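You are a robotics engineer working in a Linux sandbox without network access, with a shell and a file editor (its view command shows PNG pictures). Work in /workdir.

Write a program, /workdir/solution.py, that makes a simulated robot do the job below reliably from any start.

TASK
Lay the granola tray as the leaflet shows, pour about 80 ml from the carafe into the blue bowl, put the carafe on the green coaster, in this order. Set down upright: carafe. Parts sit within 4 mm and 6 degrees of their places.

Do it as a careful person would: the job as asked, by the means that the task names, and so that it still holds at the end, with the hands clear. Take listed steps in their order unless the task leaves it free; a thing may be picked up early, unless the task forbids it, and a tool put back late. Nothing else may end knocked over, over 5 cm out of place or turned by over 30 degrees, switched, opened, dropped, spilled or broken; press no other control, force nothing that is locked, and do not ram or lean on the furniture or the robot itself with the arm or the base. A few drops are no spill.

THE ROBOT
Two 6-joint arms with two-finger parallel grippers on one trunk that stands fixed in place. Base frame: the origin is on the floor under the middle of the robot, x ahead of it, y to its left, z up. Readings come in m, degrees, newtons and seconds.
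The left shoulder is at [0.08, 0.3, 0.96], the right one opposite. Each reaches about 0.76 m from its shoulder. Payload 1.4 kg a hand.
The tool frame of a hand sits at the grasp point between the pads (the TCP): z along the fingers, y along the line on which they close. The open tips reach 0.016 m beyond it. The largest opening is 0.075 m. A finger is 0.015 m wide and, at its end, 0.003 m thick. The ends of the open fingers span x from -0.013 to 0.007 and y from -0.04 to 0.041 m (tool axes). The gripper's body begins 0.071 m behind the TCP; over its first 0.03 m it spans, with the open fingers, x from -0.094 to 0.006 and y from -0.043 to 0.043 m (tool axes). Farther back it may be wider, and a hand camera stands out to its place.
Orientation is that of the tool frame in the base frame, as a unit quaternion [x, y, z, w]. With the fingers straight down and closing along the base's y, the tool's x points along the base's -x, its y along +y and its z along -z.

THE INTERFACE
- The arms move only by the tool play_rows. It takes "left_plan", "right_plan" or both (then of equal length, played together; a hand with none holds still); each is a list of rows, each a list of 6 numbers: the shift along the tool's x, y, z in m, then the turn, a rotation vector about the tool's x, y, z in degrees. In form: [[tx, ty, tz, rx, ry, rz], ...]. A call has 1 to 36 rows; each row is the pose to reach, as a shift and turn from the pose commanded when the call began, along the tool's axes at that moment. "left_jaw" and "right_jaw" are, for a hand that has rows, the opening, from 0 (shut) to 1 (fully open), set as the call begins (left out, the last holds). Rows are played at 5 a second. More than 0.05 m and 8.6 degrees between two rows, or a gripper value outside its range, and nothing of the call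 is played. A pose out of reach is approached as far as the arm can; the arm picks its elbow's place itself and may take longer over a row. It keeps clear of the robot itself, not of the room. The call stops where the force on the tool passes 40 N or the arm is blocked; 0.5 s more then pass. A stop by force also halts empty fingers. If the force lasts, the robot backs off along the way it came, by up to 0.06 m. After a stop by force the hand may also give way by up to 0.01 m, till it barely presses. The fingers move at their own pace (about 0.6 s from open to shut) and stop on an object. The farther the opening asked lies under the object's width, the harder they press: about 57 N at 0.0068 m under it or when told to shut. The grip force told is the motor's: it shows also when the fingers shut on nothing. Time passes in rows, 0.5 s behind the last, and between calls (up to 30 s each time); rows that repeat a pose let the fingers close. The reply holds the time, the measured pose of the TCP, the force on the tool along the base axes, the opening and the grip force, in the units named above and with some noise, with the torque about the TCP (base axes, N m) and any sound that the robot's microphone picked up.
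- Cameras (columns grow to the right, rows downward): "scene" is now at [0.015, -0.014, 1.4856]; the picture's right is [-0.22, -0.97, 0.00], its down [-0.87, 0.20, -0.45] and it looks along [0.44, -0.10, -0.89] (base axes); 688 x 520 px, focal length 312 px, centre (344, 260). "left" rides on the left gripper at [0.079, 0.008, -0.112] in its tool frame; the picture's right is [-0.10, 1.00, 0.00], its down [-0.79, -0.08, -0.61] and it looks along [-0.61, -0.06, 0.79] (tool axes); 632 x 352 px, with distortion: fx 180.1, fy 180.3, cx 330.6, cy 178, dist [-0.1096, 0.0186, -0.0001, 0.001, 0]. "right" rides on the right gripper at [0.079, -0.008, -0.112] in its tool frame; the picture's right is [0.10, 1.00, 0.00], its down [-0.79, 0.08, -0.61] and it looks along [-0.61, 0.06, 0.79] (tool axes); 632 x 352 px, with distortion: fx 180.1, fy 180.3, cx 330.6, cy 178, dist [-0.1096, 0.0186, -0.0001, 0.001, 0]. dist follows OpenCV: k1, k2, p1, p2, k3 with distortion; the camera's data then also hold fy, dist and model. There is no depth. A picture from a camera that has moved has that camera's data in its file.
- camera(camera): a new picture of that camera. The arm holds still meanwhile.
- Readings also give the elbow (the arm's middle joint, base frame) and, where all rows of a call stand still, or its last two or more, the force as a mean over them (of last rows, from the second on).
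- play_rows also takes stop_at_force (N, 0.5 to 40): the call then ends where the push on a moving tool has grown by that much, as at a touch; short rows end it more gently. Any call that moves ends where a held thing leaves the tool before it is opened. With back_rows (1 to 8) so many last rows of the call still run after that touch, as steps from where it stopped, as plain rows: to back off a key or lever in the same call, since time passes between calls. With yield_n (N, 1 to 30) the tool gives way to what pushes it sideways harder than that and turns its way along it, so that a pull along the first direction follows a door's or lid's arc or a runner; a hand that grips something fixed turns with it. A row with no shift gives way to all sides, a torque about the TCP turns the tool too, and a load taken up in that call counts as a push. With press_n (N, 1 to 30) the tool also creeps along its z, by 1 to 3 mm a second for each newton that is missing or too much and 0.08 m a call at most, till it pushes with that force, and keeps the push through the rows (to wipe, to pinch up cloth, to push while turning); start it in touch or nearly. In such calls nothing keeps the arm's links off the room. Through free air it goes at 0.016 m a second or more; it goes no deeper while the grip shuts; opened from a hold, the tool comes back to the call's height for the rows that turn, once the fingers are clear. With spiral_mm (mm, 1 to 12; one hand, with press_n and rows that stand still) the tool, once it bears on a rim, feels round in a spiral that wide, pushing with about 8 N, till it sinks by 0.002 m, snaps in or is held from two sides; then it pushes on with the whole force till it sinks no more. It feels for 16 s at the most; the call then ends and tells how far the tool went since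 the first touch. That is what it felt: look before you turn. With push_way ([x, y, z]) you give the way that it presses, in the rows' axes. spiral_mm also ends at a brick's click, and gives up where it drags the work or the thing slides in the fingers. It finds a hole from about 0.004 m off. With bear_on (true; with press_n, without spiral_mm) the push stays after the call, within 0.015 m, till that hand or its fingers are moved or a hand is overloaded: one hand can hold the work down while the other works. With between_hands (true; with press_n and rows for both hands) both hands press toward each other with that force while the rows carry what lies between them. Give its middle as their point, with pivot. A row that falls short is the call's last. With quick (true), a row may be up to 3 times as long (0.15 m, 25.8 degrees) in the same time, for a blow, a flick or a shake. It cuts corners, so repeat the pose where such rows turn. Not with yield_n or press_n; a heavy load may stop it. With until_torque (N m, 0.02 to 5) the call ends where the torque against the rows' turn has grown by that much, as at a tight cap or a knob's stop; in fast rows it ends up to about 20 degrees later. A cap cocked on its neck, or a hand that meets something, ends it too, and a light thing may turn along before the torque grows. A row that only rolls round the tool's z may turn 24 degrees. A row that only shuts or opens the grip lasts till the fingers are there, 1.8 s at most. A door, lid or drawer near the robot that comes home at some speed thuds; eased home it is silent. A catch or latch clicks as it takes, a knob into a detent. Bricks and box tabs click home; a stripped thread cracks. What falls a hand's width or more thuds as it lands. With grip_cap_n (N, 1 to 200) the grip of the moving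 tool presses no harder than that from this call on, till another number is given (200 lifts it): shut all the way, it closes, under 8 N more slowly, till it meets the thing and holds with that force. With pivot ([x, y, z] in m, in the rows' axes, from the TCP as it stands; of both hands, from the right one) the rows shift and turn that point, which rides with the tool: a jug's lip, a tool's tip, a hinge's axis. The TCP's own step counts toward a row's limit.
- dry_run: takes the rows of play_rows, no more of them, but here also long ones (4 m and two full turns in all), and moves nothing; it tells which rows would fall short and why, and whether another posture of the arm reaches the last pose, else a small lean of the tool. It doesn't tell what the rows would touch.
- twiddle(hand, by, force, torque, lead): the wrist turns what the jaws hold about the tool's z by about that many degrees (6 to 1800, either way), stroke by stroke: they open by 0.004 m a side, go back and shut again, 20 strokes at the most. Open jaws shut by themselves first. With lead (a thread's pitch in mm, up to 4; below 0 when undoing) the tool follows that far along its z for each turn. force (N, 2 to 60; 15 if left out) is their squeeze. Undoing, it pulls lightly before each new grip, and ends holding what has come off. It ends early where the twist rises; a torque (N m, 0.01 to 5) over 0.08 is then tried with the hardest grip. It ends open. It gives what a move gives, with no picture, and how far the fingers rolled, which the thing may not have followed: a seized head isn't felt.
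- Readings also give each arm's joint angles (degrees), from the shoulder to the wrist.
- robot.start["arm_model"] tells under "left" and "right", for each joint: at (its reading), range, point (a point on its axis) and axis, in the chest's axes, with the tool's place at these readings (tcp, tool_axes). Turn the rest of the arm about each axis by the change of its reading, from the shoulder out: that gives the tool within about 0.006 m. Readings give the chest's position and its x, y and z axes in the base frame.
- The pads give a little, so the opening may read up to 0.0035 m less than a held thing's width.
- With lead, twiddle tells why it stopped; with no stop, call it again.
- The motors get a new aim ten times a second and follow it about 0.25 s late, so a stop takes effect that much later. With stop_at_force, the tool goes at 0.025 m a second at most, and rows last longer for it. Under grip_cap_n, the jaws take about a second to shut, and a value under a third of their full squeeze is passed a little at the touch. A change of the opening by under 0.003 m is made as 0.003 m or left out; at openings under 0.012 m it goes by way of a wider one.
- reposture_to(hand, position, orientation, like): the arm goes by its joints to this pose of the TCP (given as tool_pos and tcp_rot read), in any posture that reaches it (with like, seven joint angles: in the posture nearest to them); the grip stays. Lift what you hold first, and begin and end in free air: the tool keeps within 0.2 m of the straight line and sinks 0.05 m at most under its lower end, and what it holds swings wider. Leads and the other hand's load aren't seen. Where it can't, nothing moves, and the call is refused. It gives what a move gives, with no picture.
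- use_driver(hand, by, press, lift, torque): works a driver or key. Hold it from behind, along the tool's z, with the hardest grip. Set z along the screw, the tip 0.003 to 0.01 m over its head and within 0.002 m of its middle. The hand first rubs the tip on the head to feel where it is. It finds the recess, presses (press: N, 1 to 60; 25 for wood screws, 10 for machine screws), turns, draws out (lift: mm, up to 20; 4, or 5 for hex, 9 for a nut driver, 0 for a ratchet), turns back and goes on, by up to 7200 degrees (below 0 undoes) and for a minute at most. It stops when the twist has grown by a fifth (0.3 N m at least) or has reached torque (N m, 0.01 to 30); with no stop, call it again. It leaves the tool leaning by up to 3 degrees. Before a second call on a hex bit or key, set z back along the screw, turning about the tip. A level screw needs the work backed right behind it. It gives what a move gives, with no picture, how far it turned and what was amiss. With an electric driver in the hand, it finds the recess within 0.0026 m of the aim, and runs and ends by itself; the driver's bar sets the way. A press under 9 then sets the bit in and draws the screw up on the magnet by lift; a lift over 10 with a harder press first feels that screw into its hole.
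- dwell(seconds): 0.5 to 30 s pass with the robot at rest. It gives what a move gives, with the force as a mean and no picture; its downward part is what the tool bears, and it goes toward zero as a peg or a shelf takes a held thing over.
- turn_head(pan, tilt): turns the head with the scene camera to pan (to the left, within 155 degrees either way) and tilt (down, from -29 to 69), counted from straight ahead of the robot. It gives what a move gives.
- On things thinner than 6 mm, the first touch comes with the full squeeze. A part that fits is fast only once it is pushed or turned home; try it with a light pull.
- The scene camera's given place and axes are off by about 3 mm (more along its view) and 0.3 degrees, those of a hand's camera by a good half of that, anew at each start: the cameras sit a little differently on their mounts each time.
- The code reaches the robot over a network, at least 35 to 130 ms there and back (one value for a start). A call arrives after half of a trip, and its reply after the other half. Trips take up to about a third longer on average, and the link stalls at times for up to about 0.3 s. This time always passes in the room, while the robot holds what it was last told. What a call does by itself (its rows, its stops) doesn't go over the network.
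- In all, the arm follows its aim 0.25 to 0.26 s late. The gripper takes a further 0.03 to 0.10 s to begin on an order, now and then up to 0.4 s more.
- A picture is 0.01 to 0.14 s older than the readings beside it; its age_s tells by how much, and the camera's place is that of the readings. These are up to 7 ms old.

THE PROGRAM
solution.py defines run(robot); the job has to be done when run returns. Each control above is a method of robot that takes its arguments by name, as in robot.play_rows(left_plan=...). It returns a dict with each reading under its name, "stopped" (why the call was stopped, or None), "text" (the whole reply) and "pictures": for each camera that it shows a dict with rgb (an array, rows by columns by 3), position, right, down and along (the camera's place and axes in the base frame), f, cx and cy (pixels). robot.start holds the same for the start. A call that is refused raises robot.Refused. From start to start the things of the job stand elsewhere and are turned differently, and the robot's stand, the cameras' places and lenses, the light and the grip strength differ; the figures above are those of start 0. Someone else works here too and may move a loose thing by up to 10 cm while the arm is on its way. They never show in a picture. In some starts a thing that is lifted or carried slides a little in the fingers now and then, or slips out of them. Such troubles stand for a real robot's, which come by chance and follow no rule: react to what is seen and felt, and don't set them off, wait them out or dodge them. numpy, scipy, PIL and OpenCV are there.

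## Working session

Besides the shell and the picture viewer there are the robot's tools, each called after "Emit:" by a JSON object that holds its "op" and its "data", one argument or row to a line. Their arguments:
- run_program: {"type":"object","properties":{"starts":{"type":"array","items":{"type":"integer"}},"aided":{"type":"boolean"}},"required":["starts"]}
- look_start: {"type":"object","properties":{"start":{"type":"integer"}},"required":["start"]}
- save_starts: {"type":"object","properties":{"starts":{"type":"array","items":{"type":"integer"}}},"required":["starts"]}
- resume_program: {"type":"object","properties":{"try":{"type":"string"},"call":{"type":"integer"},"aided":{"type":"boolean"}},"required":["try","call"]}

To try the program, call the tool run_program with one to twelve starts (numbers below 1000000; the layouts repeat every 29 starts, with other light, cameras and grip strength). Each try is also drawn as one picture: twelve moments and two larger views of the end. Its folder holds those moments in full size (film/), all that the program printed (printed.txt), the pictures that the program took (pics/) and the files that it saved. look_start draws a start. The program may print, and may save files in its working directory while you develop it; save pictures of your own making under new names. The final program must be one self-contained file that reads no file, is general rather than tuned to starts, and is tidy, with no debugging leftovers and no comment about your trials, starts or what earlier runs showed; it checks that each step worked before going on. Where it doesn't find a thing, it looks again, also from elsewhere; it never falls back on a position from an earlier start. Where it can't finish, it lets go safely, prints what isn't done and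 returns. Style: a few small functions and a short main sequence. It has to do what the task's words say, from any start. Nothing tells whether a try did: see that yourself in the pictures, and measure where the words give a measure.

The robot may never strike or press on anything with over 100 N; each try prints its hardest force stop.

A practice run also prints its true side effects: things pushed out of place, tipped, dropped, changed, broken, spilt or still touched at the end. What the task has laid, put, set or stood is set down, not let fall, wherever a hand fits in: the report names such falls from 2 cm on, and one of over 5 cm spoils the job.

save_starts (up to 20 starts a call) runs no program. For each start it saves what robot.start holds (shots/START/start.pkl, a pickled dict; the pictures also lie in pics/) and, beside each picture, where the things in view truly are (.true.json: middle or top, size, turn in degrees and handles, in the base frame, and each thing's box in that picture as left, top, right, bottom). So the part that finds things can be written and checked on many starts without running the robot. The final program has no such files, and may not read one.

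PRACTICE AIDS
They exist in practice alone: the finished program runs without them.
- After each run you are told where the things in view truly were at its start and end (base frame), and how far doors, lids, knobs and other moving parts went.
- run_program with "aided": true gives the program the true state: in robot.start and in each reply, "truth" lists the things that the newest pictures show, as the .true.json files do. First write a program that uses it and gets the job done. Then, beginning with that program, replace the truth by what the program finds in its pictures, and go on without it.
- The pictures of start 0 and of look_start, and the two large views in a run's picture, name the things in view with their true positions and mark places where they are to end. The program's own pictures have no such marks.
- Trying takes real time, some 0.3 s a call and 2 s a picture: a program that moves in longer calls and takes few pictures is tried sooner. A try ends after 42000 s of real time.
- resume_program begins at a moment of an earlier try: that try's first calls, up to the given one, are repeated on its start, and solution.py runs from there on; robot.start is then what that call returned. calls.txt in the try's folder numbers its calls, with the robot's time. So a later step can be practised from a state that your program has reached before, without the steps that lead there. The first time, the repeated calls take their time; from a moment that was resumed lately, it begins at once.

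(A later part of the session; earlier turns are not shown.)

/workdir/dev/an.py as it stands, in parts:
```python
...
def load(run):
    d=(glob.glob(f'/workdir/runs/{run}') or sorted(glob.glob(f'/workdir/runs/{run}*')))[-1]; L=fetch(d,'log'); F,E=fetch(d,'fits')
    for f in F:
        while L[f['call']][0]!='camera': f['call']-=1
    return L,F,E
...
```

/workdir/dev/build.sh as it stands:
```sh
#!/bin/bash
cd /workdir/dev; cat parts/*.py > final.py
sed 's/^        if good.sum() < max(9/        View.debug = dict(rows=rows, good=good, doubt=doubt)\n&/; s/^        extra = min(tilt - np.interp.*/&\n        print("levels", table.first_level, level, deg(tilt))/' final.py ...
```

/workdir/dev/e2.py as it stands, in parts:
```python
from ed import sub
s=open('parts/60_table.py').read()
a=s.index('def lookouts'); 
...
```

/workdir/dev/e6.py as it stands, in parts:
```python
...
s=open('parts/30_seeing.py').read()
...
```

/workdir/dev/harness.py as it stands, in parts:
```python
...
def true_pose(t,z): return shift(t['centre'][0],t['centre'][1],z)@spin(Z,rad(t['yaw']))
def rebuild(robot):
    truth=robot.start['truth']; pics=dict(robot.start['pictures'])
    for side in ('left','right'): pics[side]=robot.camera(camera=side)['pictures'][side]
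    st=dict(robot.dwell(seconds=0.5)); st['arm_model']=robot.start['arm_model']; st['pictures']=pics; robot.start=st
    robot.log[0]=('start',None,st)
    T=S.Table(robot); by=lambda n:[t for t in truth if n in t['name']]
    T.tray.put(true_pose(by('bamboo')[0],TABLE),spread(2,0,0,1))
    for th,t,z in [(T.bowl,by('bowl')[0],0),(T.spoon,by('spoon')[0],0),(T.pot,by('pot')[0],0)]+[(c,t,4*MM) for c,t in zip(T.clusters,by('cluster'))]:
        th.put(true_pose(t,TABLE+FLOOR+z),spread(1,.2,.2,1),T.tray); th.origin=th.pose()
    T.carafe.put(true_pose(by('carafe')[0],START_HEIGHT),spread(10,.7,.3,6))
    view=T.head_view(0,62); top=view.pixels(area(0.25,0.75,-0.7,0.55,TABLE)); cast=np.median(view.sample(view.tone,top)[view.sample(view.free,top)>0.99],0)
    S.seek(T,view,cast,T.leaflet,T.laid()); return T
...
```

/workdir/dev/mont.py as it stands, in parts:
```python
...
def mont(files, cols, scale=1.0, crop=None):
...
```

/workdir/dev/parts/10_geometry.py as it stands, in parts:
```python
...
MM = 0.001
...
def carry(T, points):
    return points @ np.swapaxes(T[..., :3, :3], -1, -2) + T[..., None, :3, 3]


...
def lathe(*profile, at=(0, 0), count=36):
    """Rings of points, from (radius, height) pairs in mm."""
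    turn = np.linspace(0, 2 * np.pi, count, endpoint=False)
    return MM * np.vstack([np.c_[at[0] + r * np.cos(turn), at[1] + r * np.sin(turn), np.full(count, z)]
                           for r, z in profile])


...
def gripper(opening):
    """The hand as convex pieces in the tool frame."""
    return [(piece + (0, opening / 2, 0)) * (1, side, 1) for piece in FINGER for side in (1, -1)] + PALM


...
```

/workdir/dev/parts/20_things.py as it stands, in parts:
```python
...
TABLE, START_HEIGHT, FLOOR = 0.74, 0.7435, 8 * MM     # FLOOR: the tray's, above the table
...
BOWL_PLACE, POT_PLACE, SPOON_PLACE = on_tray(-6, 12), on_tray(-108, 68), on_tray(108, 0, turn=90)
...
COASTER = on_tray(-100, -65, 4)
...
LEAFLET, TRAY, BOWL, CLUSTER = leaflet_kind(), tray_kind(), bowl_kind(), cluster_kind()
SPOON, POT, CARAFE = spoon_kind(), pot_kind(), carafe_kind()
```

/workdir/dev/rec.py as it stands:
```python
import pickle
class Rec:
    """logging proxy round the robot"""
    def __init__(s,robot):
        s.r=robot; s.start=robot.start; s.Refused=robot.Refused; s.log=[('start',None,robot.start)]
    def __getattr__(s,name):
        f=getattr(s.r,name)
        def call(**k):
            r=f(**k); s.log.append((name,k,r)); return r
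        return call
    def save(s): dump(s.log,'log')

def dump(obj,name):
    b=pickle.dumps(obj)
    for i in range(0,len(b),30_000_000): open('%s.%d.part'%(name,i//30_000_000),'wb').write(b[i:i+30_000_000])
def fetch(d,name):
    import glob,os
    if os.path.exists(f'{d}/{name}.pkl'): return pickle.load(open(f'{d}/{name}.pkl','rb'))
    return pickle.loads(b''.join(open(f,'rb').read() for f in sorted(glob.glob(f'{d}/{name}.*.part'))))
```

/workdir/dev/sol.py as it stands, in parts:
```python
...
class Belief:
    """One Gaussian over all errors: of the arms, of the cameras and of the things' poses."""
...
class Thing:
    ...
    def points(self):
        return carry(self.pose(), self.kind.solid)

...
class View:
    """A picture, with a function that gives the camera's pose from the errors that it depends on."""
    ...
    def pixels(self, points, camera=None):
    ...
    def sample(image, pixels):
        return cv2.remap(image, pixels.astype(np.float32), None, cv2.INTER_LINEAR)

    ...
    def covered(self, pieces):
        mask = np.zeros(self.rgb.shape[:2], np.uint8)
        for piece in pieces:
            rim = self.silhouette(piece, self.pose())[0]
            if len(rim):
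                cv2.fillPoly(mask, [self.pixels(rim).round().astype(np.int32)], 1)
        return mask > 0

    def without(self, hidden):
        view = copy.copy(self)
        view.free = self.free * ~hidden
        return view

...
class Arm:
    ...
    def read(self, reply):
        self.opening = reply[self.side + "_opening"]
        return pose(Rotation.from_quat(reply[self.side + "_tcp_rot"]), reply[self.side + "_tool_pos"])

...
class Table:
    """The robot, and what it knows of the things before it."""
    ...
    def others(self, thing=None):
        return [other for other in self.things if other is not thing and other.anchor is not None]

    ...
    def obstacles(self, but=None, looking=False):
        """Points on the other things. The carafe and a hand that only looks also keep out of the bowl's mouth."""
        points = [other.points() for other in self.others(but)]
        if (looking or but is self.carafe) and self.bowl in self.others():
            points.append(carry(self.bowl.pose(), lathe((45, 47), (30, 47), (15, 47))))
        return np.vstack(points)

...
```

Emit:
{"op": "run_program", "data": {
  "starts": [141,142,144,146,148,134],
  "aided": true
}}

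```text
start 141: the program ran to its end; ended at 0 s after 0 calls; force stops 0; side effects: none; picture: runs/052_start141/film.png
truly, at the start (base frame, m): blue bowl middle [0.509, 0.162, 0.768], turned -88.0 degrees; breakfast spoon middle [0.452, -0.602, 0.754], turned -28.0 degrees; syrup pot middle [0.445, -0.467, 0.766], turned -118.0 degrees; large granola cluster middle [0.37, 0.272, 0.755], turned -88.0 degrees; large granola cluster middle [0.353, 0.201, 0.755], turned -38.0 degrees; large granola cluster middle [0.376, 0.133, 0.755], turned 12.0 degrees; bamboo granola tray middle [0.437, -0.139, 0.75], turned -105.0 degrees; carafe middle [0.58, -0.523, 0.8], turned -118.0 degrees; green coaster top [0.4, -0.025, 0.752], turned 75.0 degrees; breakfast parts tray middle [0.448, 0.205, 0.745], turned -88.0 degrees; breakfast fittings tray middle [0.488, -0.536, 0.745], turned -118.0 degrees; breakfast leaflet middle [0.743, -0.099, 0.873], turned -91.0 degrees
truly, at the end (base frame, m): blue bowl middle [0.509, 0.162, 0.768], turned -88.0 degrees; breakfast spoon middle [0.452, -0.602, 0.754], turned -28.0 degrees; syrup pot middle [0.445, -0.467, 0.766], turned -118.0 degrees; large granola cluster middle [0.37, 0.272, 0.755], turned -88.0 degrees; large granola cluster middle [0.353, 0.201, 0.755], turned -38.0 degrees; large granola cluster middle [0.376, 0.133, 0.755], turned 12.0 degrees; bamboo granola tray middle [0.437, -0.139, 0.75], turned -105.0 degrees; carafe middle [0.58, -0.523, 0.8], turned -118.0 degrees; green coaster top [0.4, -0.025, 0.752], turned 75.0 degrees; breakfast parts tray middle [0.448, 0.205, 0.745], turned -88.0 degrees; breakfast fittings tray middle [0.488, -0.536, 0.745], turned -118.0 degrees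; breakfast leaflet middle [0.743, -0.099, 0.873], turned -91.0 degrees
EXC ValueError('need at least one array to concatenate') [('park', 972), ('travel', 968), ('obstacles', 909)]

start 142: the program ran to its end; ended at 0 s after 0 calls; force stops 0; side effects: none; picture: runs/052_start142/film.png
truly, at the start (base frame, m): blue bowl middle [0.509, 0.345, 0.768], turned -81.0 degrees; breakfast spoon middle [0.496, -0.361, 0.754], turned 81.0 degrees; syrup pot middle [0.371, -0.412, 0.766], turned -9.0 degrees; large granola cluster middle [0.359, 0.438, 0.755], turned -81.0 degrees; large granola cluster middle [0.35, 0.366, 0.755], turned -31.0 degrees; large granola cluster middle [0.38, 0.301, 0.755], turned 19.0 degrees; bamboo granola tray middle [0.433, 0.027, 0.75], turned -73.0 degrees; carafe middle [0.379, -0.267, 0.8], turned -9.0 degrees; green coaster top [0.342, 0.104, 0.752], turned 107.0 degrees; breakfast fittings tray middle [0.422, -0.349, 0.745], turned -9.0 degrees; breakfast parts tray middle [0.443, 0.381, 0.745], turned -81.0 degrees; breakfast leaflet middle [0.733, -0.011, 0.873], turned -83.0 degrees
truly, at the end (base frame, m): blue bowl middle [0.509, 0.345, 0.768], turned -81.0 degrees; breakfast spoon middle [0.496, -0.361, 0.754], turned 81.0 degrees; syrup pot middle [0.371, -0.412, 0.766], turned -9.0 degrees; large granola cluster middle [0.359, 0.438, 0.755], turned -81.0 degrees; large granola cluster middle [0.35, 0.366, 0.755], turned -31.0 degrees; large granola cluster middle [0.38, 0.301, 0.755], turned 19.0 degrees; bamboo granola tray middle [0.433, 0.027, 0.75], turned -73.0 degrees; carafe middle [0.379, -0.267, 0.8], turned -9.0 degrees; green coaster top [0.342, 0.104, 0.752], turned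 107.0 degrees; breakfast fittings tray middle [0.422, -0.349, 0.745], turned -9.0 degrees; breakfast parts tray middle [0.443, 0.381, 0.745], turned -81.0 degrees; breakfast leaflet middle [0.733, -0.011, 0.873], turned -83.0 degrees
EXC ValueError('need at least one array to concatenate') [('park', 972), ('travel', 968), ('obstacles', 909)]

start 144: the program ran to its end; ended at 0 s after 0 calls; force stops 0; side effects: none; picture: runs/052_start144/film.png
truly, at the start (base frame, m): blue bowl middle [0.603, 0.208, 0.768], turned -85.0 degrees; breakfast spoon middle [0.447, -0.478, 0.754], turned -86.0 degrees; syrup pot middle [0.557, -0.4, 0.766], turned -176.0 degrees; large granola cluster middle [0.459, 0.312, 0.755], turned -85.0 degrees; large granola cluster middle [0.445, 0.24, 0.755], turned -35.0 degrees; large granola cluster middle [0.471, 0.173, 0.755], turned 15.0 degrees; bamboo granola tray middle [0.518, -0.097, 0.75], turned -70.0 degrees; carafe middle [0.583, -0.543, 0.8], turned -176.0 degrees; green coaster top [0.423, -0.025, 0.752], turned 110.0 degrees; breakfast parts tray middle [0.539, 0.248, 0.745], turned -85.0 degrees; breakfast fittings tray middle [0.522, -0.473, 0.745], turned -176.0 degrees
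truly, at the end (base frame, m): blue bowl middle [0.603, 0.208, 0.768], turned -85.0 degrees; breakfast spoon middle [0.447, -0.478, 0.754], turned -86.0 degrees; syrup pot middle [0.557, -0.4, 0.766], turned -176.0 degrees; large granola cluster middle [0.459, 0.312, 0.755], turned -85.0 degrees; large granola cluster middle [0.445, 0.24, 0.755], turned -35.0 degrees; large granola cluster middle [0.471, 0.173, 0.755], turned 15.0 degrees; bamboo granola tray middle [0.518, -0.097, 0.75], turned -70.0 degrees; carafe middle [0.583, -0.543, 0.8], turned -176.0 degrees; green coaster top [0.423, -0.025, 0.752], turned 110.0 degrees; breakfast parts tray middle [0.539, 0.248, 0.745], turned -85.0 degrees; breakfast fittings tray middle [0.522, -0.473, 0.745], turned -176.0 degrees
EXC ValueError('need at least one array to concatenate') [('park', 972), ('travel', 968), ('obstacles', 909)]

start 146: the program ran to its end; ended at 0 s after 0 calls; force stops 0; side effects: none; picture: runs/052_start146/film.png
truly, at the start (base frame, m): blue bowl middle [0.458, 0.287, 0.768], turned -79.0 degrees; breakfast spoon middle [0.332, -0.368, 0.754], turned -171.0 degrees; syrup pot middle [0.419, -0.47, 0.766], turned 99.0 degrees; large granola cluster middle [0.304, 0.375, 0.755], turned -79.0 degrees; large granola cluster middle [0.298, 0.302, 0.755], turned -29.0 degrees; large granola cluster middle [0.331, 0.238, 0.755], turned 21.0 degrees; bamboo granola tray middle [0.346, -0.048, 0.75], turned -91.0 degrees; carafe middle [0.278, -0.508, 0.8], turned 99.0 degrees; green coaster top [0.282, 0.053, 0.752], turned 89.0 degrees; breakfast parts tray middle [0.391, 0.32, 0.745], turned -79.0 degrees; breakfast fittings tray middle [0.344, -0.442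, 0.745], turned 99.0 degrees; breakfast leaflet middle [0.684, -0.045, 0.873], turned -92.0 degrees
truly, at the end (base frame, m): blue bowl middle [0.458, 0.287, 0.768], turned -79.0 degrees; breakfast spoon middle [0.332, -0.368, 0.754], turned -171.0 degrees; syrup pot middle [0.419, -0.47, 0.766], turned 99.0 degrees; large granola cluster middle [0.304, 0.375, 0.755], turned -79.0 degrees; large granola cluster middle [0.298, 0.302, 0.755], turned -29.0 degrees; large granola cluster middle [0.331, 0.238, 0.755], turned 21.0 degrees; bamboo granola tray middle [0.346, -0.048, 0.75], turned -91.0 degrees; carafe middle [0.278, -0.508, 0.8], turned 99.0 degrees; green coaster top [0.282, 0.053, 0.752], turned 89.0 degrees; breakfast parts tray middle [0.391, 0.32, 0.745], turned -79.0 degrees; breakfast fittings tray middle [0.344, -0.442, 0.745], turned 99.0 degrees; breakfast leaflet middle [0.684, -0.045, 0.873], turned -92.0 degrees
EXC ValueError('need at least one array to concatenate') [('park', 972), ('travel', 968), ('obstacles', 909)]

start 148: the program ran to its end; ended at 0 s after 0 calls; force stops 0; side effects: none; picture: runs/052_start148/film.png
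truly, at the start (base frame, m): blue bowl middle [0.545, 0.39, 0.768], turned -88.0 degrees; breakfast spoon middle [0.573, -0.227, 0.754], turned 177.0 degrees; syrup pot middle [0.638, -0.345, 0.766], turned 87.0 degrees; large granola cluster middle [0.407, 0.499, 0.755], turned -88.0 degrees; large granola cluster middle [0.389, 0.429, 0.755], turned -38.0 degrees; large granola cluster middle [0.412, 0.36, 0.755], turned 12.0 degrees; bamboo granola tray middle [0.517, 0.118, 0.75], turned -97.0 degrees; carafe middle [0.492, -0.353, 0.8], turned 87.0 degrees; green coaster top [0.465, 0.225, 0.752], turned 83.0 degrees; breakfast parts tray middle [0.484, 0.433, 0.745], turned -88.0 degrees; breakfast fittings tray middle [0.57, -0.302, 0.745], turned 87.0 degrees; breakfast leaflet middle [0.779, 0.095, 0.873], turned -92.0 degrees
truly, at the end (base frame, m): blue bowl middle [0.545, 0.39, 0.768], turned -88.0 degrees; breakfast spoon middle [0.573, -0.227, 0.754], turned 177.0 degrees; syrup pot middle [0.638, -0.345, 0.766], turned 87.0 degrees; large granola cluster middle [0.407, 0.499, 0.755], turned -88.0 degrees; large granola cluster middle [0.389, 0.429, 0.755], turned -38.0 degrees; large granola cluster middle [0.412, 0.36, 0.755], turned 12.0 degrees; bamboo granola tray middle [0.517, 0.118, 0.75], turned -97.0 degrees; carafe middle [0.492, -0.353, 0.8], turned 87.0 degrees; green coaster top [0.465, 0.225, 0.752], turned 83.0 degrees; breakfast parts tray middle [0.484, 0.433, 0.745], turned -88.0 degrees; breakfast fittings tray middle [0.57, -0.302, 0.745], turned 87.0 degrees; breakfast leaflet middle [0.779, 0.095, 0.873], turned -92.0 degrees
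EXC ValueError('need at least one array to concatenate') [('park', 972), ('travel', 968), ('obstacles', 909)]

start 134: the program ran to its end; ended at 0 s after 0 calls; force stops 0; side effects: none; picture: runs/052_start134/film.png
truly, at the start (base frame, m): blue bowl middle [0.447, 0.301, 0.768], turned -93.0 degrees; breakfast spoon middle [0.548, -0.352, 0.754], turned 90.0 degrees; syrup pot middle [0.433, -0.423, 0.766], turned 0.0 degrees; large granola cluster middle [0.319, 0.423, 0.755], turned -93.0 degrees; large granola cluster middle [0.295, 0.355, 0.755], turned -43.0 degrees; large granola cluster middle [0.311, 0.284, 0.755], turned 7.0 degrees; bamboo granola tray middle [0.373, -0.019, 0.75], turned 90.0 degrees; carafe middle [0.418, -0.277, 0.8], turned 1.0 degrees; green coaster top [0.437, -0.119, 0.752], turned -90.0 degrees; breakfast parts tray middle [0.39, 0.35, 0.745], turned -93.0 degrees; breakfast fittings tray middle [0.473, -0.352, 0.745], turned 0.0 degrees; granola bar middle [0.56, -0.72, 0.748], turned -87.0 degrees; breakfast leaflet middle [0.676, 0.083, 0.873], turned -91.0 degrees; flapjack middle [0.56, -0.79, 0.749], turned -94.0 degrees
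truly, at the end (base frame, m): blue bowl middle [0.447, 0.301, 0.768], turned -93.0 degrees; breakfast spoon middle [0.548, -0.352, 0.754], turned 90.0 degrees; syrup pot middle [0.433, -0.423, 0.766], turned 0.0 degrees; large granola cluster middle [0.319, 0.423, 0.755], turned -93.0 degrees; large granola cluster middle [0.295, 0.355, 0.755], turned -43.0 degrees; large granola cluster middle [0.311, 0.284, 0.755], turned 7.0 degrees; bamboo granola tray middle [0.373, -0.019, 0.75], turned 90.0 degrees; carafe middle [0.418, -0.277, 0.8], turned 1.0 degrees; green coaster top [0.437, -0.119, 0.752], turned -90.0 degrees; breakfast parts tray middle [0.39, 0.35, 0.745], turned -93.0 degrees; breakfast fittings tray middle [0.473, -0.352, 0.745], turned 0.0 degrees; granola bar middle [0.56, -0.72, 0.748], turned -87.0 degrees; breakfast leaflet middle [0.676, 0.083, 0.873], turned -91.0 degrees; flapjack middle [0.56, -0.79, 0.749], turned -94.0 degrees
EXC ValueError('need at least one array to concatenate') [('park', 972), ('travel', 968), ('obstacles', 909)]
```

```bash
cd /workdir/dev && cp final_c12_start.py ../solution.py; df -h /workdir | tail -1
```

```text
/dev/vda        252G  7.8G   74G  10% /
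```

```bash
cd /workdir/dev && python - <<'E'
f='parts/60_table.py'; s=open(f).read()
old='points = [other.points() for other in self.others(but)]'; assert s.count(old)==1
open(f,'w').write(s.replace(old,'points = [np.zeros((0, 3))] + [other.points() for other in self.others(but)]'))
E
./build.sh; python - <<'E'
import sys,glob,pickle; sys.path.insert(0,'/workdir/dev')
from sol import *
class R: start=pickle.load(open(glob.glob('/workdir/shots/*/start.pkl')[0],'rb'))
t=Table(R); print(t.obstacles().shape,t.obstacles(looking=True).shape)
E
cp wash.txt ../solution.py
```

```text
(0, 3) (0, 3)
```

Emit:
{"op": "run_program", "data": {
  "starts": [141,142,144,146,148,134],
  "aided": true
}}

```text
start 141: the program ran to its end; ended at 612 s after 359 calls; force stops 0; side effects: none; picture: runs/053_start141/film.png
truly, at the start (base frame, m): blue bowl middle [0.509, 0.162, 0.768], turned -88.0 degrees; breakfast spoon middle [0.452, -0.602, 0.754], turned -28.0 degrees; syrup pot middle [0.445, -0.467, 0.766], turned -118.0 degrees; large granola cluster middle [0.37, 0.272, 0.755], turned -88.0 degrees; large granola cluster middle [0.353, 0.201, 0.755], turned -38.0 degrees; large granola cluster middle [0.376, 0.133, 0.755], turned 12.0 degrees; bamboo granola tray middle [0.437, -0.139, 0.75], turned -105.0 degrees; carafe middle [0.58, -0.523, 0.8], turned -118.0 degrees; green coaster top [0.4, -0.025, 0.752], turned 75.0 degrees; breakfast parts tray middle [0.448, 0.205, 0.745], turned -88.0 degrees; breakfast fittings tray middle [0.488, -0.536, 0.745], turned -118.0 degrees; breakfast leaflet middle [0.743, -0.099, 0.873], turned -91.0 degrees
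truly, at the end (base frame, m): blue bowl middle [0.449, -0.136, 0.772], turned -82.0 degrees; breakfast spoon middle [0.452, -0.602, 0.754], turned -28.0 degrees; syrup pot middle [0.445, -0.467, 0.766], turned -118.0 degrees; large granola cluster middle [0.436, -0.15, 0.763], turned -118.0 degrees; large granola cluster middle [0.467, -0.14, 0.763], turned -151.0 degrees; large granola cluster middle [0.447, -0.118, 0.763], turned 36.0 degrees; bamboo granola tray middle [0.437, -0.139, 0.75], turned -105.0 degrees; carafe middle [0.401, -0.026, 0.808], turned -4.0 degrees; green coaster top [0.4, -0.025, 0.752], turned 75.0 degrees; breakfast fittings tray middle [0.488, -0.536, 0.745], turned -118.0 degrees
levels 0.076 0.0415 78.7181240840254
levels 0.076 0.0315 82.9864680019541
79 ml poured
mark 298
true off [ 0.3 10.6  2. ] measure error [0.6 1.6 1.7]
a cluster lies off its place in the milk; setting it back
true off [0.3 2.5 2. ] measure error [0.8 0.8 1.6]

start 142: the program ran to its end; ended at 604 s after 346 calls; force stops 0; side effects: none; picture: runs/053_start142/film.png
truly, at the start (base frame, m): blue bowl middle [0.509, 0.345, 0.768], turned -81.0 degrees; breakfast spoon middle [0.496, -0.361, 0.754], turned 81.0 degrees; syrup pot middle [0.371, -0.412, 0.766], turned -9.0 degrees; large granola cluster middle [0.359, 0.438, 0.755], turned -81.0 degrees; large granola cluster middle [0.35, 0.366, 0.755], turned -31.0 degrees; large granola cluster middle [0.38, 0.301, 0.755], turned 19.0 degrees; bamboo granola tray middle [0.433, 0.027, 0.75], turned -73.0 degrees; carafe middle [0.379, -0.267, 0.8], turned -9.0 degrees; green coaster top [0.342, 0.104, 0.752], turned 107.0 degrees; breakfast fittings tray middle [0.422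, -0.349, 0.745], turned -9.0 degrees; breakfast parts tray middle [0.443, 0.381, 0.745], turned -81.0 degrees; breakfast leaflet middle [0.733, -0.011, 0.873], turned -83.0 degrees
truly, at the end (base frame, m): blue bowl middle [0.444, 0.033, 0.772], turned -115.0 degrees; breakfast spoon middle [0.496, -0.361, 0.754], turned 81.0 degrees; syrup pot middle [0.371, -0.412, 0.766], turned -9.0 degrees; large granola cluster middle [0.438, 0.017, 0.763], turned 83.0 degrees; large granola cluster middle [0.459, 0.042, 0.763], turned -113.0 degrees; large granola cluster middle [0.429, 0.048, 0.763], turned -93.0 degrees; bamboo granola tray middle [0.434, 0.027, 0.75], turned -73.0 degrees; carafe middle [0.342, 0.103, 0.808], turned -32.0 degrees; green coaster top [0.343, 0.104, 0.752], turned 107.0 degrees; breakfast fittings tray middle [0.422, -0.349, 0.745], turned -9.0 degrees; breakfast parts tray middle [0.449, 0.385, 0.745], turned -81.0 degrees
levels 0.0775 0.045 78.15725451880802
levels 0.0775 0.0325 83.15603321934539
80 ml poured
mark 288
true off [ 1.3 12.1  1.7] measure error [0.9 2.5 1.2]
a cluster lies off its place in the milk; setting it back
true off [1.3 3.5 1.7] measure error [1.1 2.  1.1]

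start 144: the program ran to its end; ended at 664 s after 377 calls; force stops 0; side effects: none; picture: runs/053_start144/film.png
truly, at the start (base frame, m): blue bowl middle [0.603, 0.208, 0.768], turned -85.0 degrees; breakfast spoon middle [0.447, -0.478, 0.754], turned -86.0 degrees; syrup pot middle [0.557, -0.4, 0.766], turned -176.0 degrees; large granola cluster middle [0.459, 0.312, 0.755], turned -85.0 degrees; large granola cluster middle [0.445, 0.24, 0.755], turned -35.0 degrees; large granola cluster middle [0.471, 0.173, 0.755], turned 15.0 degrees; bamboo granola tray middle [0.518, -0.097, 0.75], turned -70.0 degrees; carafe middle [0.583, -0.543, 0.8], turned -176.0 degrees; green coaster top [0.423, -0.025, 0.752], turned 110.0 degrees; breakfast parts tray middle [0.539, 0.248, 0.745], turned -85.0 degrees; breakfast fittings tray middle [0.522, -0.473, 0.745], turned -176.0 degrees
truly, at the end (base frame, m): blue bowl middle [0.525, -0.087, 0.772], turned -101.0 degrees; breakfast spoon middle [0.447, -0.478, 0.754], turned -86.0 degrees; syrup pot middle [0.557, -0.4, 0.766], turned -176.0 degrees; large granola cluster middle [0.522, -0.108, 0.763], turned -176.0 degrees; large granola cluster middle [0.512, -0.075, 0.763], turned -133.0 degrees; large granola cluster middle [0.546, -0.08, 0.763], turned -28.0 degrees; bamboo granola tray middle [0.518, -0.097, 0.75], turned -70.0 degrees; carafe middle [0.423, -0.024, 0.808], turned -45.0 degrees; green coaster top [0.423, -0.025, 0.752], turned 110.0 degrees
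levels 0.07 0.035500000000000004 81.1161700048852
levels 0.07 0.025 85.45796158691795
80 ml poured
mark 321
true off [1.6 0.4 8.8] measure error [1.2 0.4 1.1]
a cluster lies off its place in the milk; setting it back
true off [2.3 0.4 0.7] measure error [0.6 0.2 1.7]

start 146: the program ran to its end; ended at 537 s after 300 calls; force stops 0; side effects: none; picture: runs/053_start146/film.png
truly, at the start (base frame, m): blue bowl middle [0.458, 0.287, 0.768], turned -79.0 degrees; breakfast spoon middle [0.332, -0.368, 0.754], turned -171.0 degrees; syrup pot middle [0.419, -0.47, 0.766], turned 99.0 degrees; large granola cluster middle [0.304, 0.375, 0.755], turned -79.0 degrees; large granola cluster middle [0.298, 0.302, 0.755], turned -29.0 degrees; large granola cluster middle [0.331, 0.238, 0.755], turned 21.0 degrees; bamboo granola tray middle [0.346, -0.048, 0.75], turned -91.0 degrees; carafe middle [0.278, -0.508, 0.8], turned 99.0 degrees; green coaster top [0.282, 0.053, 0.752], turned 89.0 degrees; breakfast parts tray middle [0.391, 0.32, 0.745], turned -79.0 degrees; breakfast fittings tray middle [0.344, -0.442, 0.745], turned 99.0 degrees; breakfast leaflet middle [0.684, -0.045, 0.873], turned -92.0 degrees
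truly, at the end (base frame, m): blue bowl middle [0.358, -0.043, 0.772], turned -120.0 degrees; breakfast spoon middle [0.332, -0.368, 0.754], turned -171.0 degrees; syrup pot middle [0.419, -0.47, 0.766], turned 99.0 degrees; large granola cluster middle [0.378, -0.042, 0.763], turned -168.0 degrees; large granola cluster middle [0.349, -0.06, 0.763], turned -77.0 degrees; large granola cluster middle [0.349, -0.025, 0.763], turned 63.0 degrees; bamboo granola tray middle [0.347, -0.048, 0.75], turned -91.0 degrees; carafe middle [0.283, 0.053, 0.808], turned 168.0 degrees; breakfast fittings tray middle [0.344, -0.442, 0.745], turned 99.0 degrees; breakfast parts tray middle [0.391, 0.321, 0.745], turned -79.0 degrees
levels 0.07100000000000001 0.0365 80.70747435271129
levels 0.07100000000000001 0.027 85.036908955339
78 ml poured
mark 247
true off [12.7  1.   2.1] measure error [0.5 2.6 2.7]
a cluster lies off its place in the milk; setting it back
true off [0.9 1.  0.6] measure error [1.7 1.7 2. ]

start 148: the program ran to its end; ended at 676 s after 383 calls; force stops 0; side effects: none; picture: runs/053_start148/film.png
truly, at the start (base frame, m): blue bowl middle [0.545, 0.39, 0.768], turned -88.0 degrees; breakfast spoon middle [0.573, -0.227, 0.754], turned 177.0 degrees; syrup pot middle [0.638, -0.345, 0.766], turned 87.0 degrees; large granola cluster middle [0.407, 0.499, 0.755], turned -88.0 degrees; large granola cluster middle [0.389, 0.429, 0.755], turned -38.0 degrees; large granola cluster middle [0.412, 0.36, 0.755], turned 12.0 degrees; bamboo granola tray middle [0.517, 0.118, 0.75], turned -97.0 degrees; carafe middle [0.492, -0.353, 0.8], turned 87.0 degrees; green coaster top [0.465, 0.225, 0.752], turned 83.0 degrees;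 breakfast parts tray middle [0.484, 0.433, 0.745], turned -88.0 degrees; breakfast fittings tray middle [0.57, -0.302, 0.745], turned 87.0 degrees; breakfast leaflet middle [0.779, 0.095, 0.873], turned -92.0 degrees
truly, at the end (base frame, m): blue bowl middle [0.528, 0.122, 0.772], turned -114.0 degrees; breakfast spoon middle [0.573, -0.227, 0.754], turned 177.0 degrees; syrup pot middle [0.638, -0.345, 0.766], turned 87.0 degrees; large granola cluster middle [0.549, 0.118, 0.763], turned 167.0 degrees; large granola cluster middle [0.521, 0.141, 0.763], turned -179.0 degrees; large granola cluster middle [0.52, 0.108, 0.764], turned 2.0 degrees; bamboo granola tray middle [0.517, 0.118, 0.75], turned -97.0 degrees; carafe middle [0.466, 0.224, 0.808], turned -178.0 degrees; green coaster top [0.465, 0.225, 0.752], turned 83.0 degrees
levels 0.068 0.0345 81.93356130923303
levels 0.068 0.022 86.70876250224977
82 ml poured
mark 294
true off [ 3.2  1.1 10.3] measure error [2.  2.  3.8]
a cluster lies off its place in the milk; setting it back
the cluster is no longer seen in the fingers; looking again
true off [ 2.1  1.1 10.1] measure error [1.8 1.8 3.2]
a cluster lies off its place in the milk; setting it back
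true off [2.1 1.1 2.5] measure error [2.7 1.9 3.4]

start 134: the program ran to its end; ended at 572 s after 306 calls; force stops 0; side effects: none; picture: runs/053_start134/film.png
truly, at the start (base frame, m): blue bowl middle [0.447, 0.301, 0.768], turned -93.0 degrees; breakfast spoon middle [0.548, -0.352, 0.754], turned 90.0 degrees; syrup pot middle [0.433, -0.423, 0.766], turned 0.0 degrees; large granola cluster middle [0.319, 0.423, 0.755], turned -93.0 degrees; large granola cluster middle [0.295, 0.355, 0.755], turned -43.0 degrees; large granola cluster middle [0.311, 0.284, 0.755], turned 7.0 degrees; bamboo granola tray middle [0.373, -0.019, 0.75], turned 90.0 degrees; carafe middle [0.418, -0.277, 0.8], turned 1.0 degrees; green coaster top [0.437, -0.119, 0.752], turned -90.0 degrees; breakfast parts tray middle [0.39, 0.35, 0.745], turned -93.0 degrees; breakfast fittings tray middle [0.473, -0.352, 0.745], turned 0.0 degrees; granola bar middle [0.56, -0.72, 0.748], turned -87.0 degrees; breakfast leaflet middle [0.676, 0.083, 0.873], turned -91.0 degrees; flapjack middle [0.56, -0.79, 0.749], turned -94.0 degrees
truly, at the end (base frame, m): blue bowl middle [0.361, -0.026, 0.772], turned -131.0 degrees; breakfast spoon middle [0.548, -0.352, 0.754], turned 90.0 degrees; syrup pot middle [0.433, -0.423, 0.766], turned 0.0 degrees; large granola cluster middle [0.344, -0.024, 0.763], turned 168.0 degrees; large granola cluster middle [0.372, -0.042, 0.763], turned 166.0 degrees; large granola cluster middle [0.371, -0.008, 0.763], turned 146.0 degrees; bamboo granola tray middle [0.373, -0.019, 0.75], turned 90.0 degrees; carafe middle [0.438, -0.12, 0.808], turned 14.0 degrees; breakfast parts tray middle [0.39, 0.35, 0.745],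 turned -93.0 degrees; breakfast fittings tray middle [0.473, -0.352, 0.745], turned 0.0 degrees
the bowl is not where it was; looking again
levels 0.069 0.0335 81.52486565705912
levels 0.069 0.027 85.47031856632299
75 ml poured
mark 247
true off [1.2 0.8 8. ] measure error [1.7 2.1 2.7]
a cluster lies off its place in the milk; setting it back
true off [2.8 1.2 0.2] measure error [1.8 2.  2.7]
```

```bash
cd /workdir/dev && cp final_c12_start.py ../solution.py
```

```text
(no output)
```

```bash
cd /workdir/dev && cat > tq.py <<'E'
from an import *
from rec import fetch
import harness as H
out=[]
for d in sorted(glob.glob('../runs/053*')):
    log=fetch(d,'log'); fits,ev=fetch(d,'fits'); m=[e[0] for e in ev if e[1]=='mark'][0]; picks=[e[0] for e in ev if e[1]=='pick' and e[0]>=m]
    F={f['call']:f for f in fits if f['name']=='bowl' and f['call']>m}; calls=sorted(F)
    for grp in ([c for c in calls if c<=picks[0]],calls[-4:]):
        tr=[x[2]['truth'] for x in log[:grp[-1]+1] if x[2].get('truth')]; cl=[t for t in tr if sum('cluster' in q['name'] for q in t)==3][-1]
        T=H.true_pose([q for t in tr for q in t if 'bamboo' in q['name']][-1],TABLE); tru=np.array([(inv(T)@[*q['centre'],1])[:2] for q in cl if 'cluster' in q['name']]); vs=[]
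        for c in grp:
            f=F[c]; side=log[c][1]['camera']; p=log[c][2]['pictures'][side]; k=['left','right'].index(side)
            v=View(p,Belief(),lambda s,f=f:f['cam'],np.zeros(0,int),[carry(f['tools'][k],q) for q in gripper(f['snap']['arms'][k][1])[:5]])
            wall=v.covered([carry(f['pose'],BOWL.outlines[0].points)])&~v.covered([carry(f['pose'],lathe((57,48)))]); v=v.without(wall|v.covered([carry(f['tray']@COASTER,CARAFE.solid)]))
            u,w=np.meshgrid(np.arange(-45,46),np.arange(-45,46)); pxs=[v.pixels(carry(f['tray']@BOWL_PLACE,MM*np.dstack([u,w,0*u+h]))) for h in (18,20,22,24)]
            vs.append([(v.sample(v.rgb,px),v.sample(v.tone,px),v.sample(v.free,px)>.99) for px in pxs])
        out.append((d[-3:],(tru-BOWL_PLACE[:2,3])/MM,vs))
pickle.dump(out,open('tq.pkl','wb'))
E
python tq.py; cat > tq2.py <<'E'
from an import *
D=pickle.load(open('tq.pkl','rb')); u,w=np.meshgrid(np.arange(-45,46),np.arange(-45,46)); G=np.dstack([u,w]); R=np.hypot(u,w); ims=[]
for k,h in enumerate((18,20,22,24)):
  M=[(n,tru,[(median_filter(v[k][1],(23,23,1)),*v[k]) for v in vs]) for n,tru,vs in D]
  for wt,sc,sg in (((1,3,3),.15,6),((1,3,3),.3,6),((.3,3,3),.2,6),((1,3,3),.2,4.5)):
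    E=[];Sc=[];rest=[]
    for name,tru,vs in M:
        odd=sum(f*np.tanh(norm((t-m)*wt,axis=2)/sc) for m,_,t,f in vs); cnt=sum(f*1. for m,_,t,f in vs)
        S=gaussian_filter(odd,sg)/(gaussian_filter(cnt,sg)+.3); S=S*(R<29); tops=[]
        for _ in range(3):
            i=np.unravel_index(S.argmax(),S.shape); E.append(norm(tru-G[i],axis=1).min()); Sc.append(S[i]); tops.append(G[i]); S=S*(norm(G-G[i],axis=2)>22)
        rest.append(S.max())
        if (h,sc,sg)==(20,.15,6):
            row=[cv2.resize((255*(r[...,::-1]/255)**.7*(.4+.6*f[...,None])).clip(0,255).astype(np.uint8),None,fx=2,fy=2) for m,r,t,f in vs][:4]
            for im in row:
                for t in tops: cv2.circle(im,tuple(((t+45)*2).astype(int).tolist()),2,(0,0,255),-1)
                for t in tru: cv2.circle(im,tuple(((t+45)*2).astype(int).tolist()),2,(0,255,0),-1)
            im=np.hstack(row+[row[0]*0]*(4-len(row))); cv2.putText(im,name,(2,12),0,.45,(0,0,255),1); ims.append(im)
    print(h,wt,sc,sg,np.percentile(E,(50,90,100)),'least %.2f rest %.2f'%(min(Sc),max(rest)))
cv2.imwrite('a.png',U.mont(ims,2,1))
E
python tq2.py
```

```text
18 (1, 3, 3) 0.15 6 [2.5 3.5 4.6] least 0.72 rest 0.53
18 (1, 3, 3) 0.3 6 [2.2 3.2 3.7] least 0.60 rest 0.36
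18 (0.3, 3, 3) 0.2 6 [2.3 3.3 3.9] least 0.60 rest 0.30
18 (1, 3, 3) 0.2 4.5 [2.2 3.2 3.7] least 0.78 rest 0.47
20 (1, 3, 3) 0.15 6 [2.  3.1 3.6] least 0.72 rest 0.53
20 (1, 3, 3) 0.3 6 [1.6 2.6 3.1] least 0.60 rest 0.36
20 (0.3, 3, 3) 0.2 6 [2.  2.7 3.1] least 0.60 rest 0.30
20 (1, 3, 3) 0.2 4.5 [1.6 2.5 3.1] least 0.77 rest 0.47
22 (1, 3, 3) 0.15 6 [1.3 2.5 3.6] least 0.71 rest 0.53
22 (1, 3, 3) 0.3 6 [1.5 2.8 3.4] least 0.60 rest 0.36
22 (0.3, 3, 3) 0.2 6 [1.6 2.5 3.1] least 0.59 rest 0.30
22 (1, 3, 3) 0.2 4.5 [1.5 2.5 3.2] least 0.77 rest 0.47
24 (1, 3, 3) 0.15 6 [1.2 3.1 4. ] least 0.70 rest 0.54
24 (1, 3, 3) 0.3 6 [1.5 3.2 4. ] least 0.59 rest 0.36
24 (0.3, 3, 3) 0.2 6 [1.5 3.2 3.6] least 0.58 rest 0.30
24 (1, 3, 3) 0.2 4.5 [1.5 3.2 3.6] least 0.76 rest 0.46
```

View /workdir/dev/a.png

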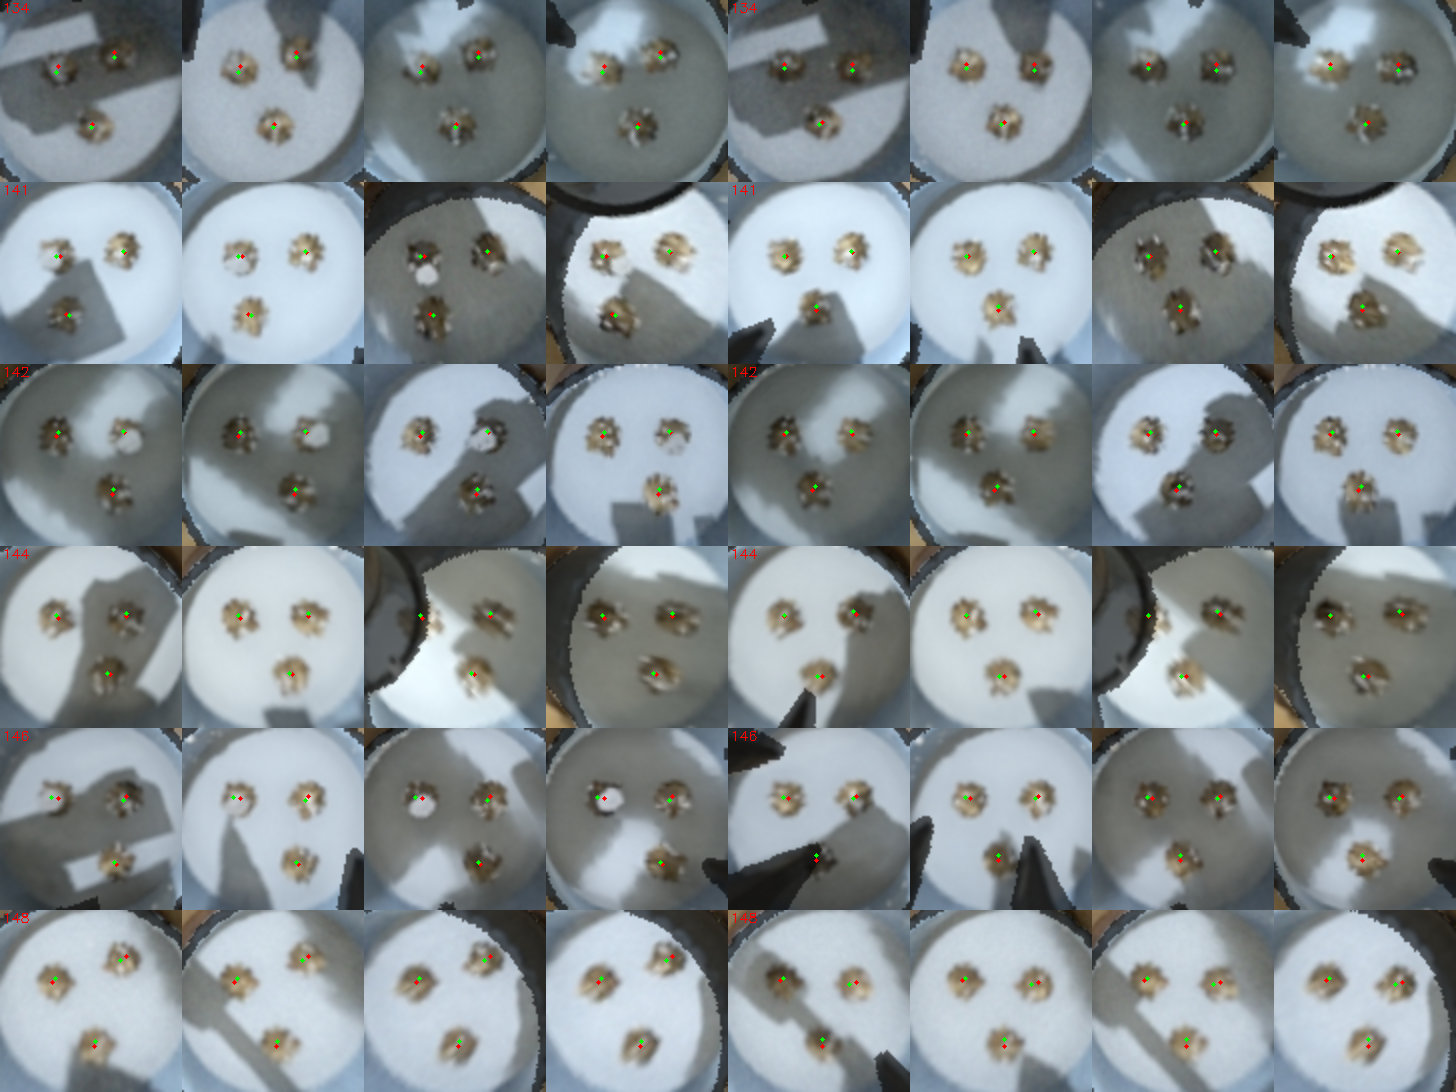

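```bash
cd /workdir/dev; ls parts; cat parts/90_main.py; cat build.sh
```

```text
10_geometry.py
20_things.py
30_seeing.py
35_search.py
40_arm.py
50_plan.py
60_table.py
70_handle.py
80_pour.py
90_main.py
def relief(view, spots):
    """For a grid of spots, how much each stands out from its surroundings (0 to 1), and whether it shows."""
    pixels = view.pixels(spots)
    tone, shown = view.sample(view.tone, pixels), view.sample(view.free, pixels) > 0.99
    odd = norm((tone - median_filter(tone, (23, 23, 1))) * (1, 3, 3), axis=2)
    return shown * np.tanh(odd / 0.15), shown


def find_tops(table):
    """Finds the clusters by their tops, which stand out of the milk."""
    across = MM * np.arange(-45, 46)
    grid = np.dstack(np.broadcast_arrays(across, across[:, None], MILK_DEPTH))
    sums = np.zeros((2, *grid.shape[:2]))
    for view in itertools.islice(hand_views(table, table.bowl, STEEP_STANCES), 4):
        if table.bearings(view):
            hidden = table.behind_wall(view) | view.covered([table.carafe.points()])
            sums += relief(view.without(hidden), carry(table.bowl.pose(), grid))
    odd, shown = gaussian_filter(sums, (0, 6, 6))
    scores = odd / (shown + 0.3) * (norm(grid[..., :2], axis=2) < 29 * MM)
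    for cluster in table.clusters:
        if scores.max() < 0.45:
            raise Trouble("a cluster is not seen in the milk")
        top = grid.reshape(-1, 3)[scores.argmax()]
        cluster.put(table.bowl.pose() @ shift(*top[:2], 4 * MM), NUDGED, table.tray)
        scores *= norm(grid - top, axis=2) > 22 * MM


def washed_off(table):
    """The clusters that lie off their places, each with its place; the one whose place is freest comes first."""
    def away(cluster, place):
        return cluster.distance((table.tray.pose() @ place)[:3, 3])

    find_tops(table)
    places = min(itertools.permutations(CLUSTER_PLACES), key=lambda order: norm([*map(away, table.clusters, order)]))
    strays = [pair for pair in zip(table.clusters, places) if away(*pair) > 5.5 * MM]
    return sorted(strays, key=lambda pair: -min(away(c, pair[1]) for c in table.clusters if c is not pair[0]))


# ---------------------------------------------------------------- the job

def lay_out(table, parts, tolerance):
    """Lays parts in their order, until the cameras of both hands show them all in place."""
    def astray():
        return [(thing, place) for thing, place in parts
                if not in_place(table, thing, place, 4 if thing is table.bowl else tolerance)]

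    for _ in range(4 * len(parts)):
        if not astray():
            look_over(table, None, table.bowl, looks=4, radius=0.2)
            if not astray():
                return
        lay(table, *astray()[0], 2.4)
    raise Trouble("the parts do not stay in their places")


def lay_tray(table):
    survey(table, table.bowl)
    granola = [(table.bowl, BOWL_PLACE), *zip(table.clusters, cluster_places(table.arms, table.tray.pose()))]
    lay_out(table, granola, 2.7)
    lay_out(table, [*granola, (table.spoon, SPOON_PLACE), (table.pot, POT_PLACE)], 3.2)


def pour_milk(table):
    persist(table, table.carafe, lambda: serve(table), lambda: table.poured > PORTION - NEAR_ENOUGH)
    print(f"{table.poured:.0f} ml poured")


def leave_carafe(table):
    lay(table, table.carafe, COASTER, 3.3)


def keep_granola(table):
    """The milk can wash a cluster off its place. Such a one is set back."""
    for _ in range(6):
        strays = []
        try:
            strays = washed_off(table)
            if not strays:
                return
            print("a cluster lies off its place in the milk; setting it back")
            shift_to(table, *strays[0])
        except Trouble as trouble:
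            print(f"{trouble}; looking again")
            if strays:
                let_go(table, strays[0][0])
    raise Trouble("the clusters are not all seen in their places")


def stand_back(table):
    """Sets down what is still held, and takes the empty hands away."""
    for thing in table.things:
        if thing.holder in table.arms:
            with suppress(Trouble):
                let_go(table, thing)
    for arm in table.arms:
        if not arm.load.any():
            with suppress(Trouble):
                table.park(arm)


def run(robot):
    table = Table(robot)
    steps = [("lay the tray", lay_tray), ("pour the milk", pour_milk), ("put the carafe on the coaster", leave_carafe),
             ("keep the granola in its place", keep_granola)]
    try:
        while steps:
            steps[0][1](table)
            steps.pop(0)
    except (Trouble, robot.Refused) as trouble:
        print(f"Not done: {', '.join(name for name, _ in steps)} ({trouble})")
    stand_back(table)
#!/bin/bash
cd /workdir/dev; cat parts/*.py > final.py
sed 's/^        if good.sum() < max(9/        View.debug = dict(rows=rows, good=good, doubt=doubt)\n&/; s/^        extra = min(tilt - np.interp.*/&\n        print("levels", table.first_level, level, deg(tilt))/' final.py > sol.py
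```

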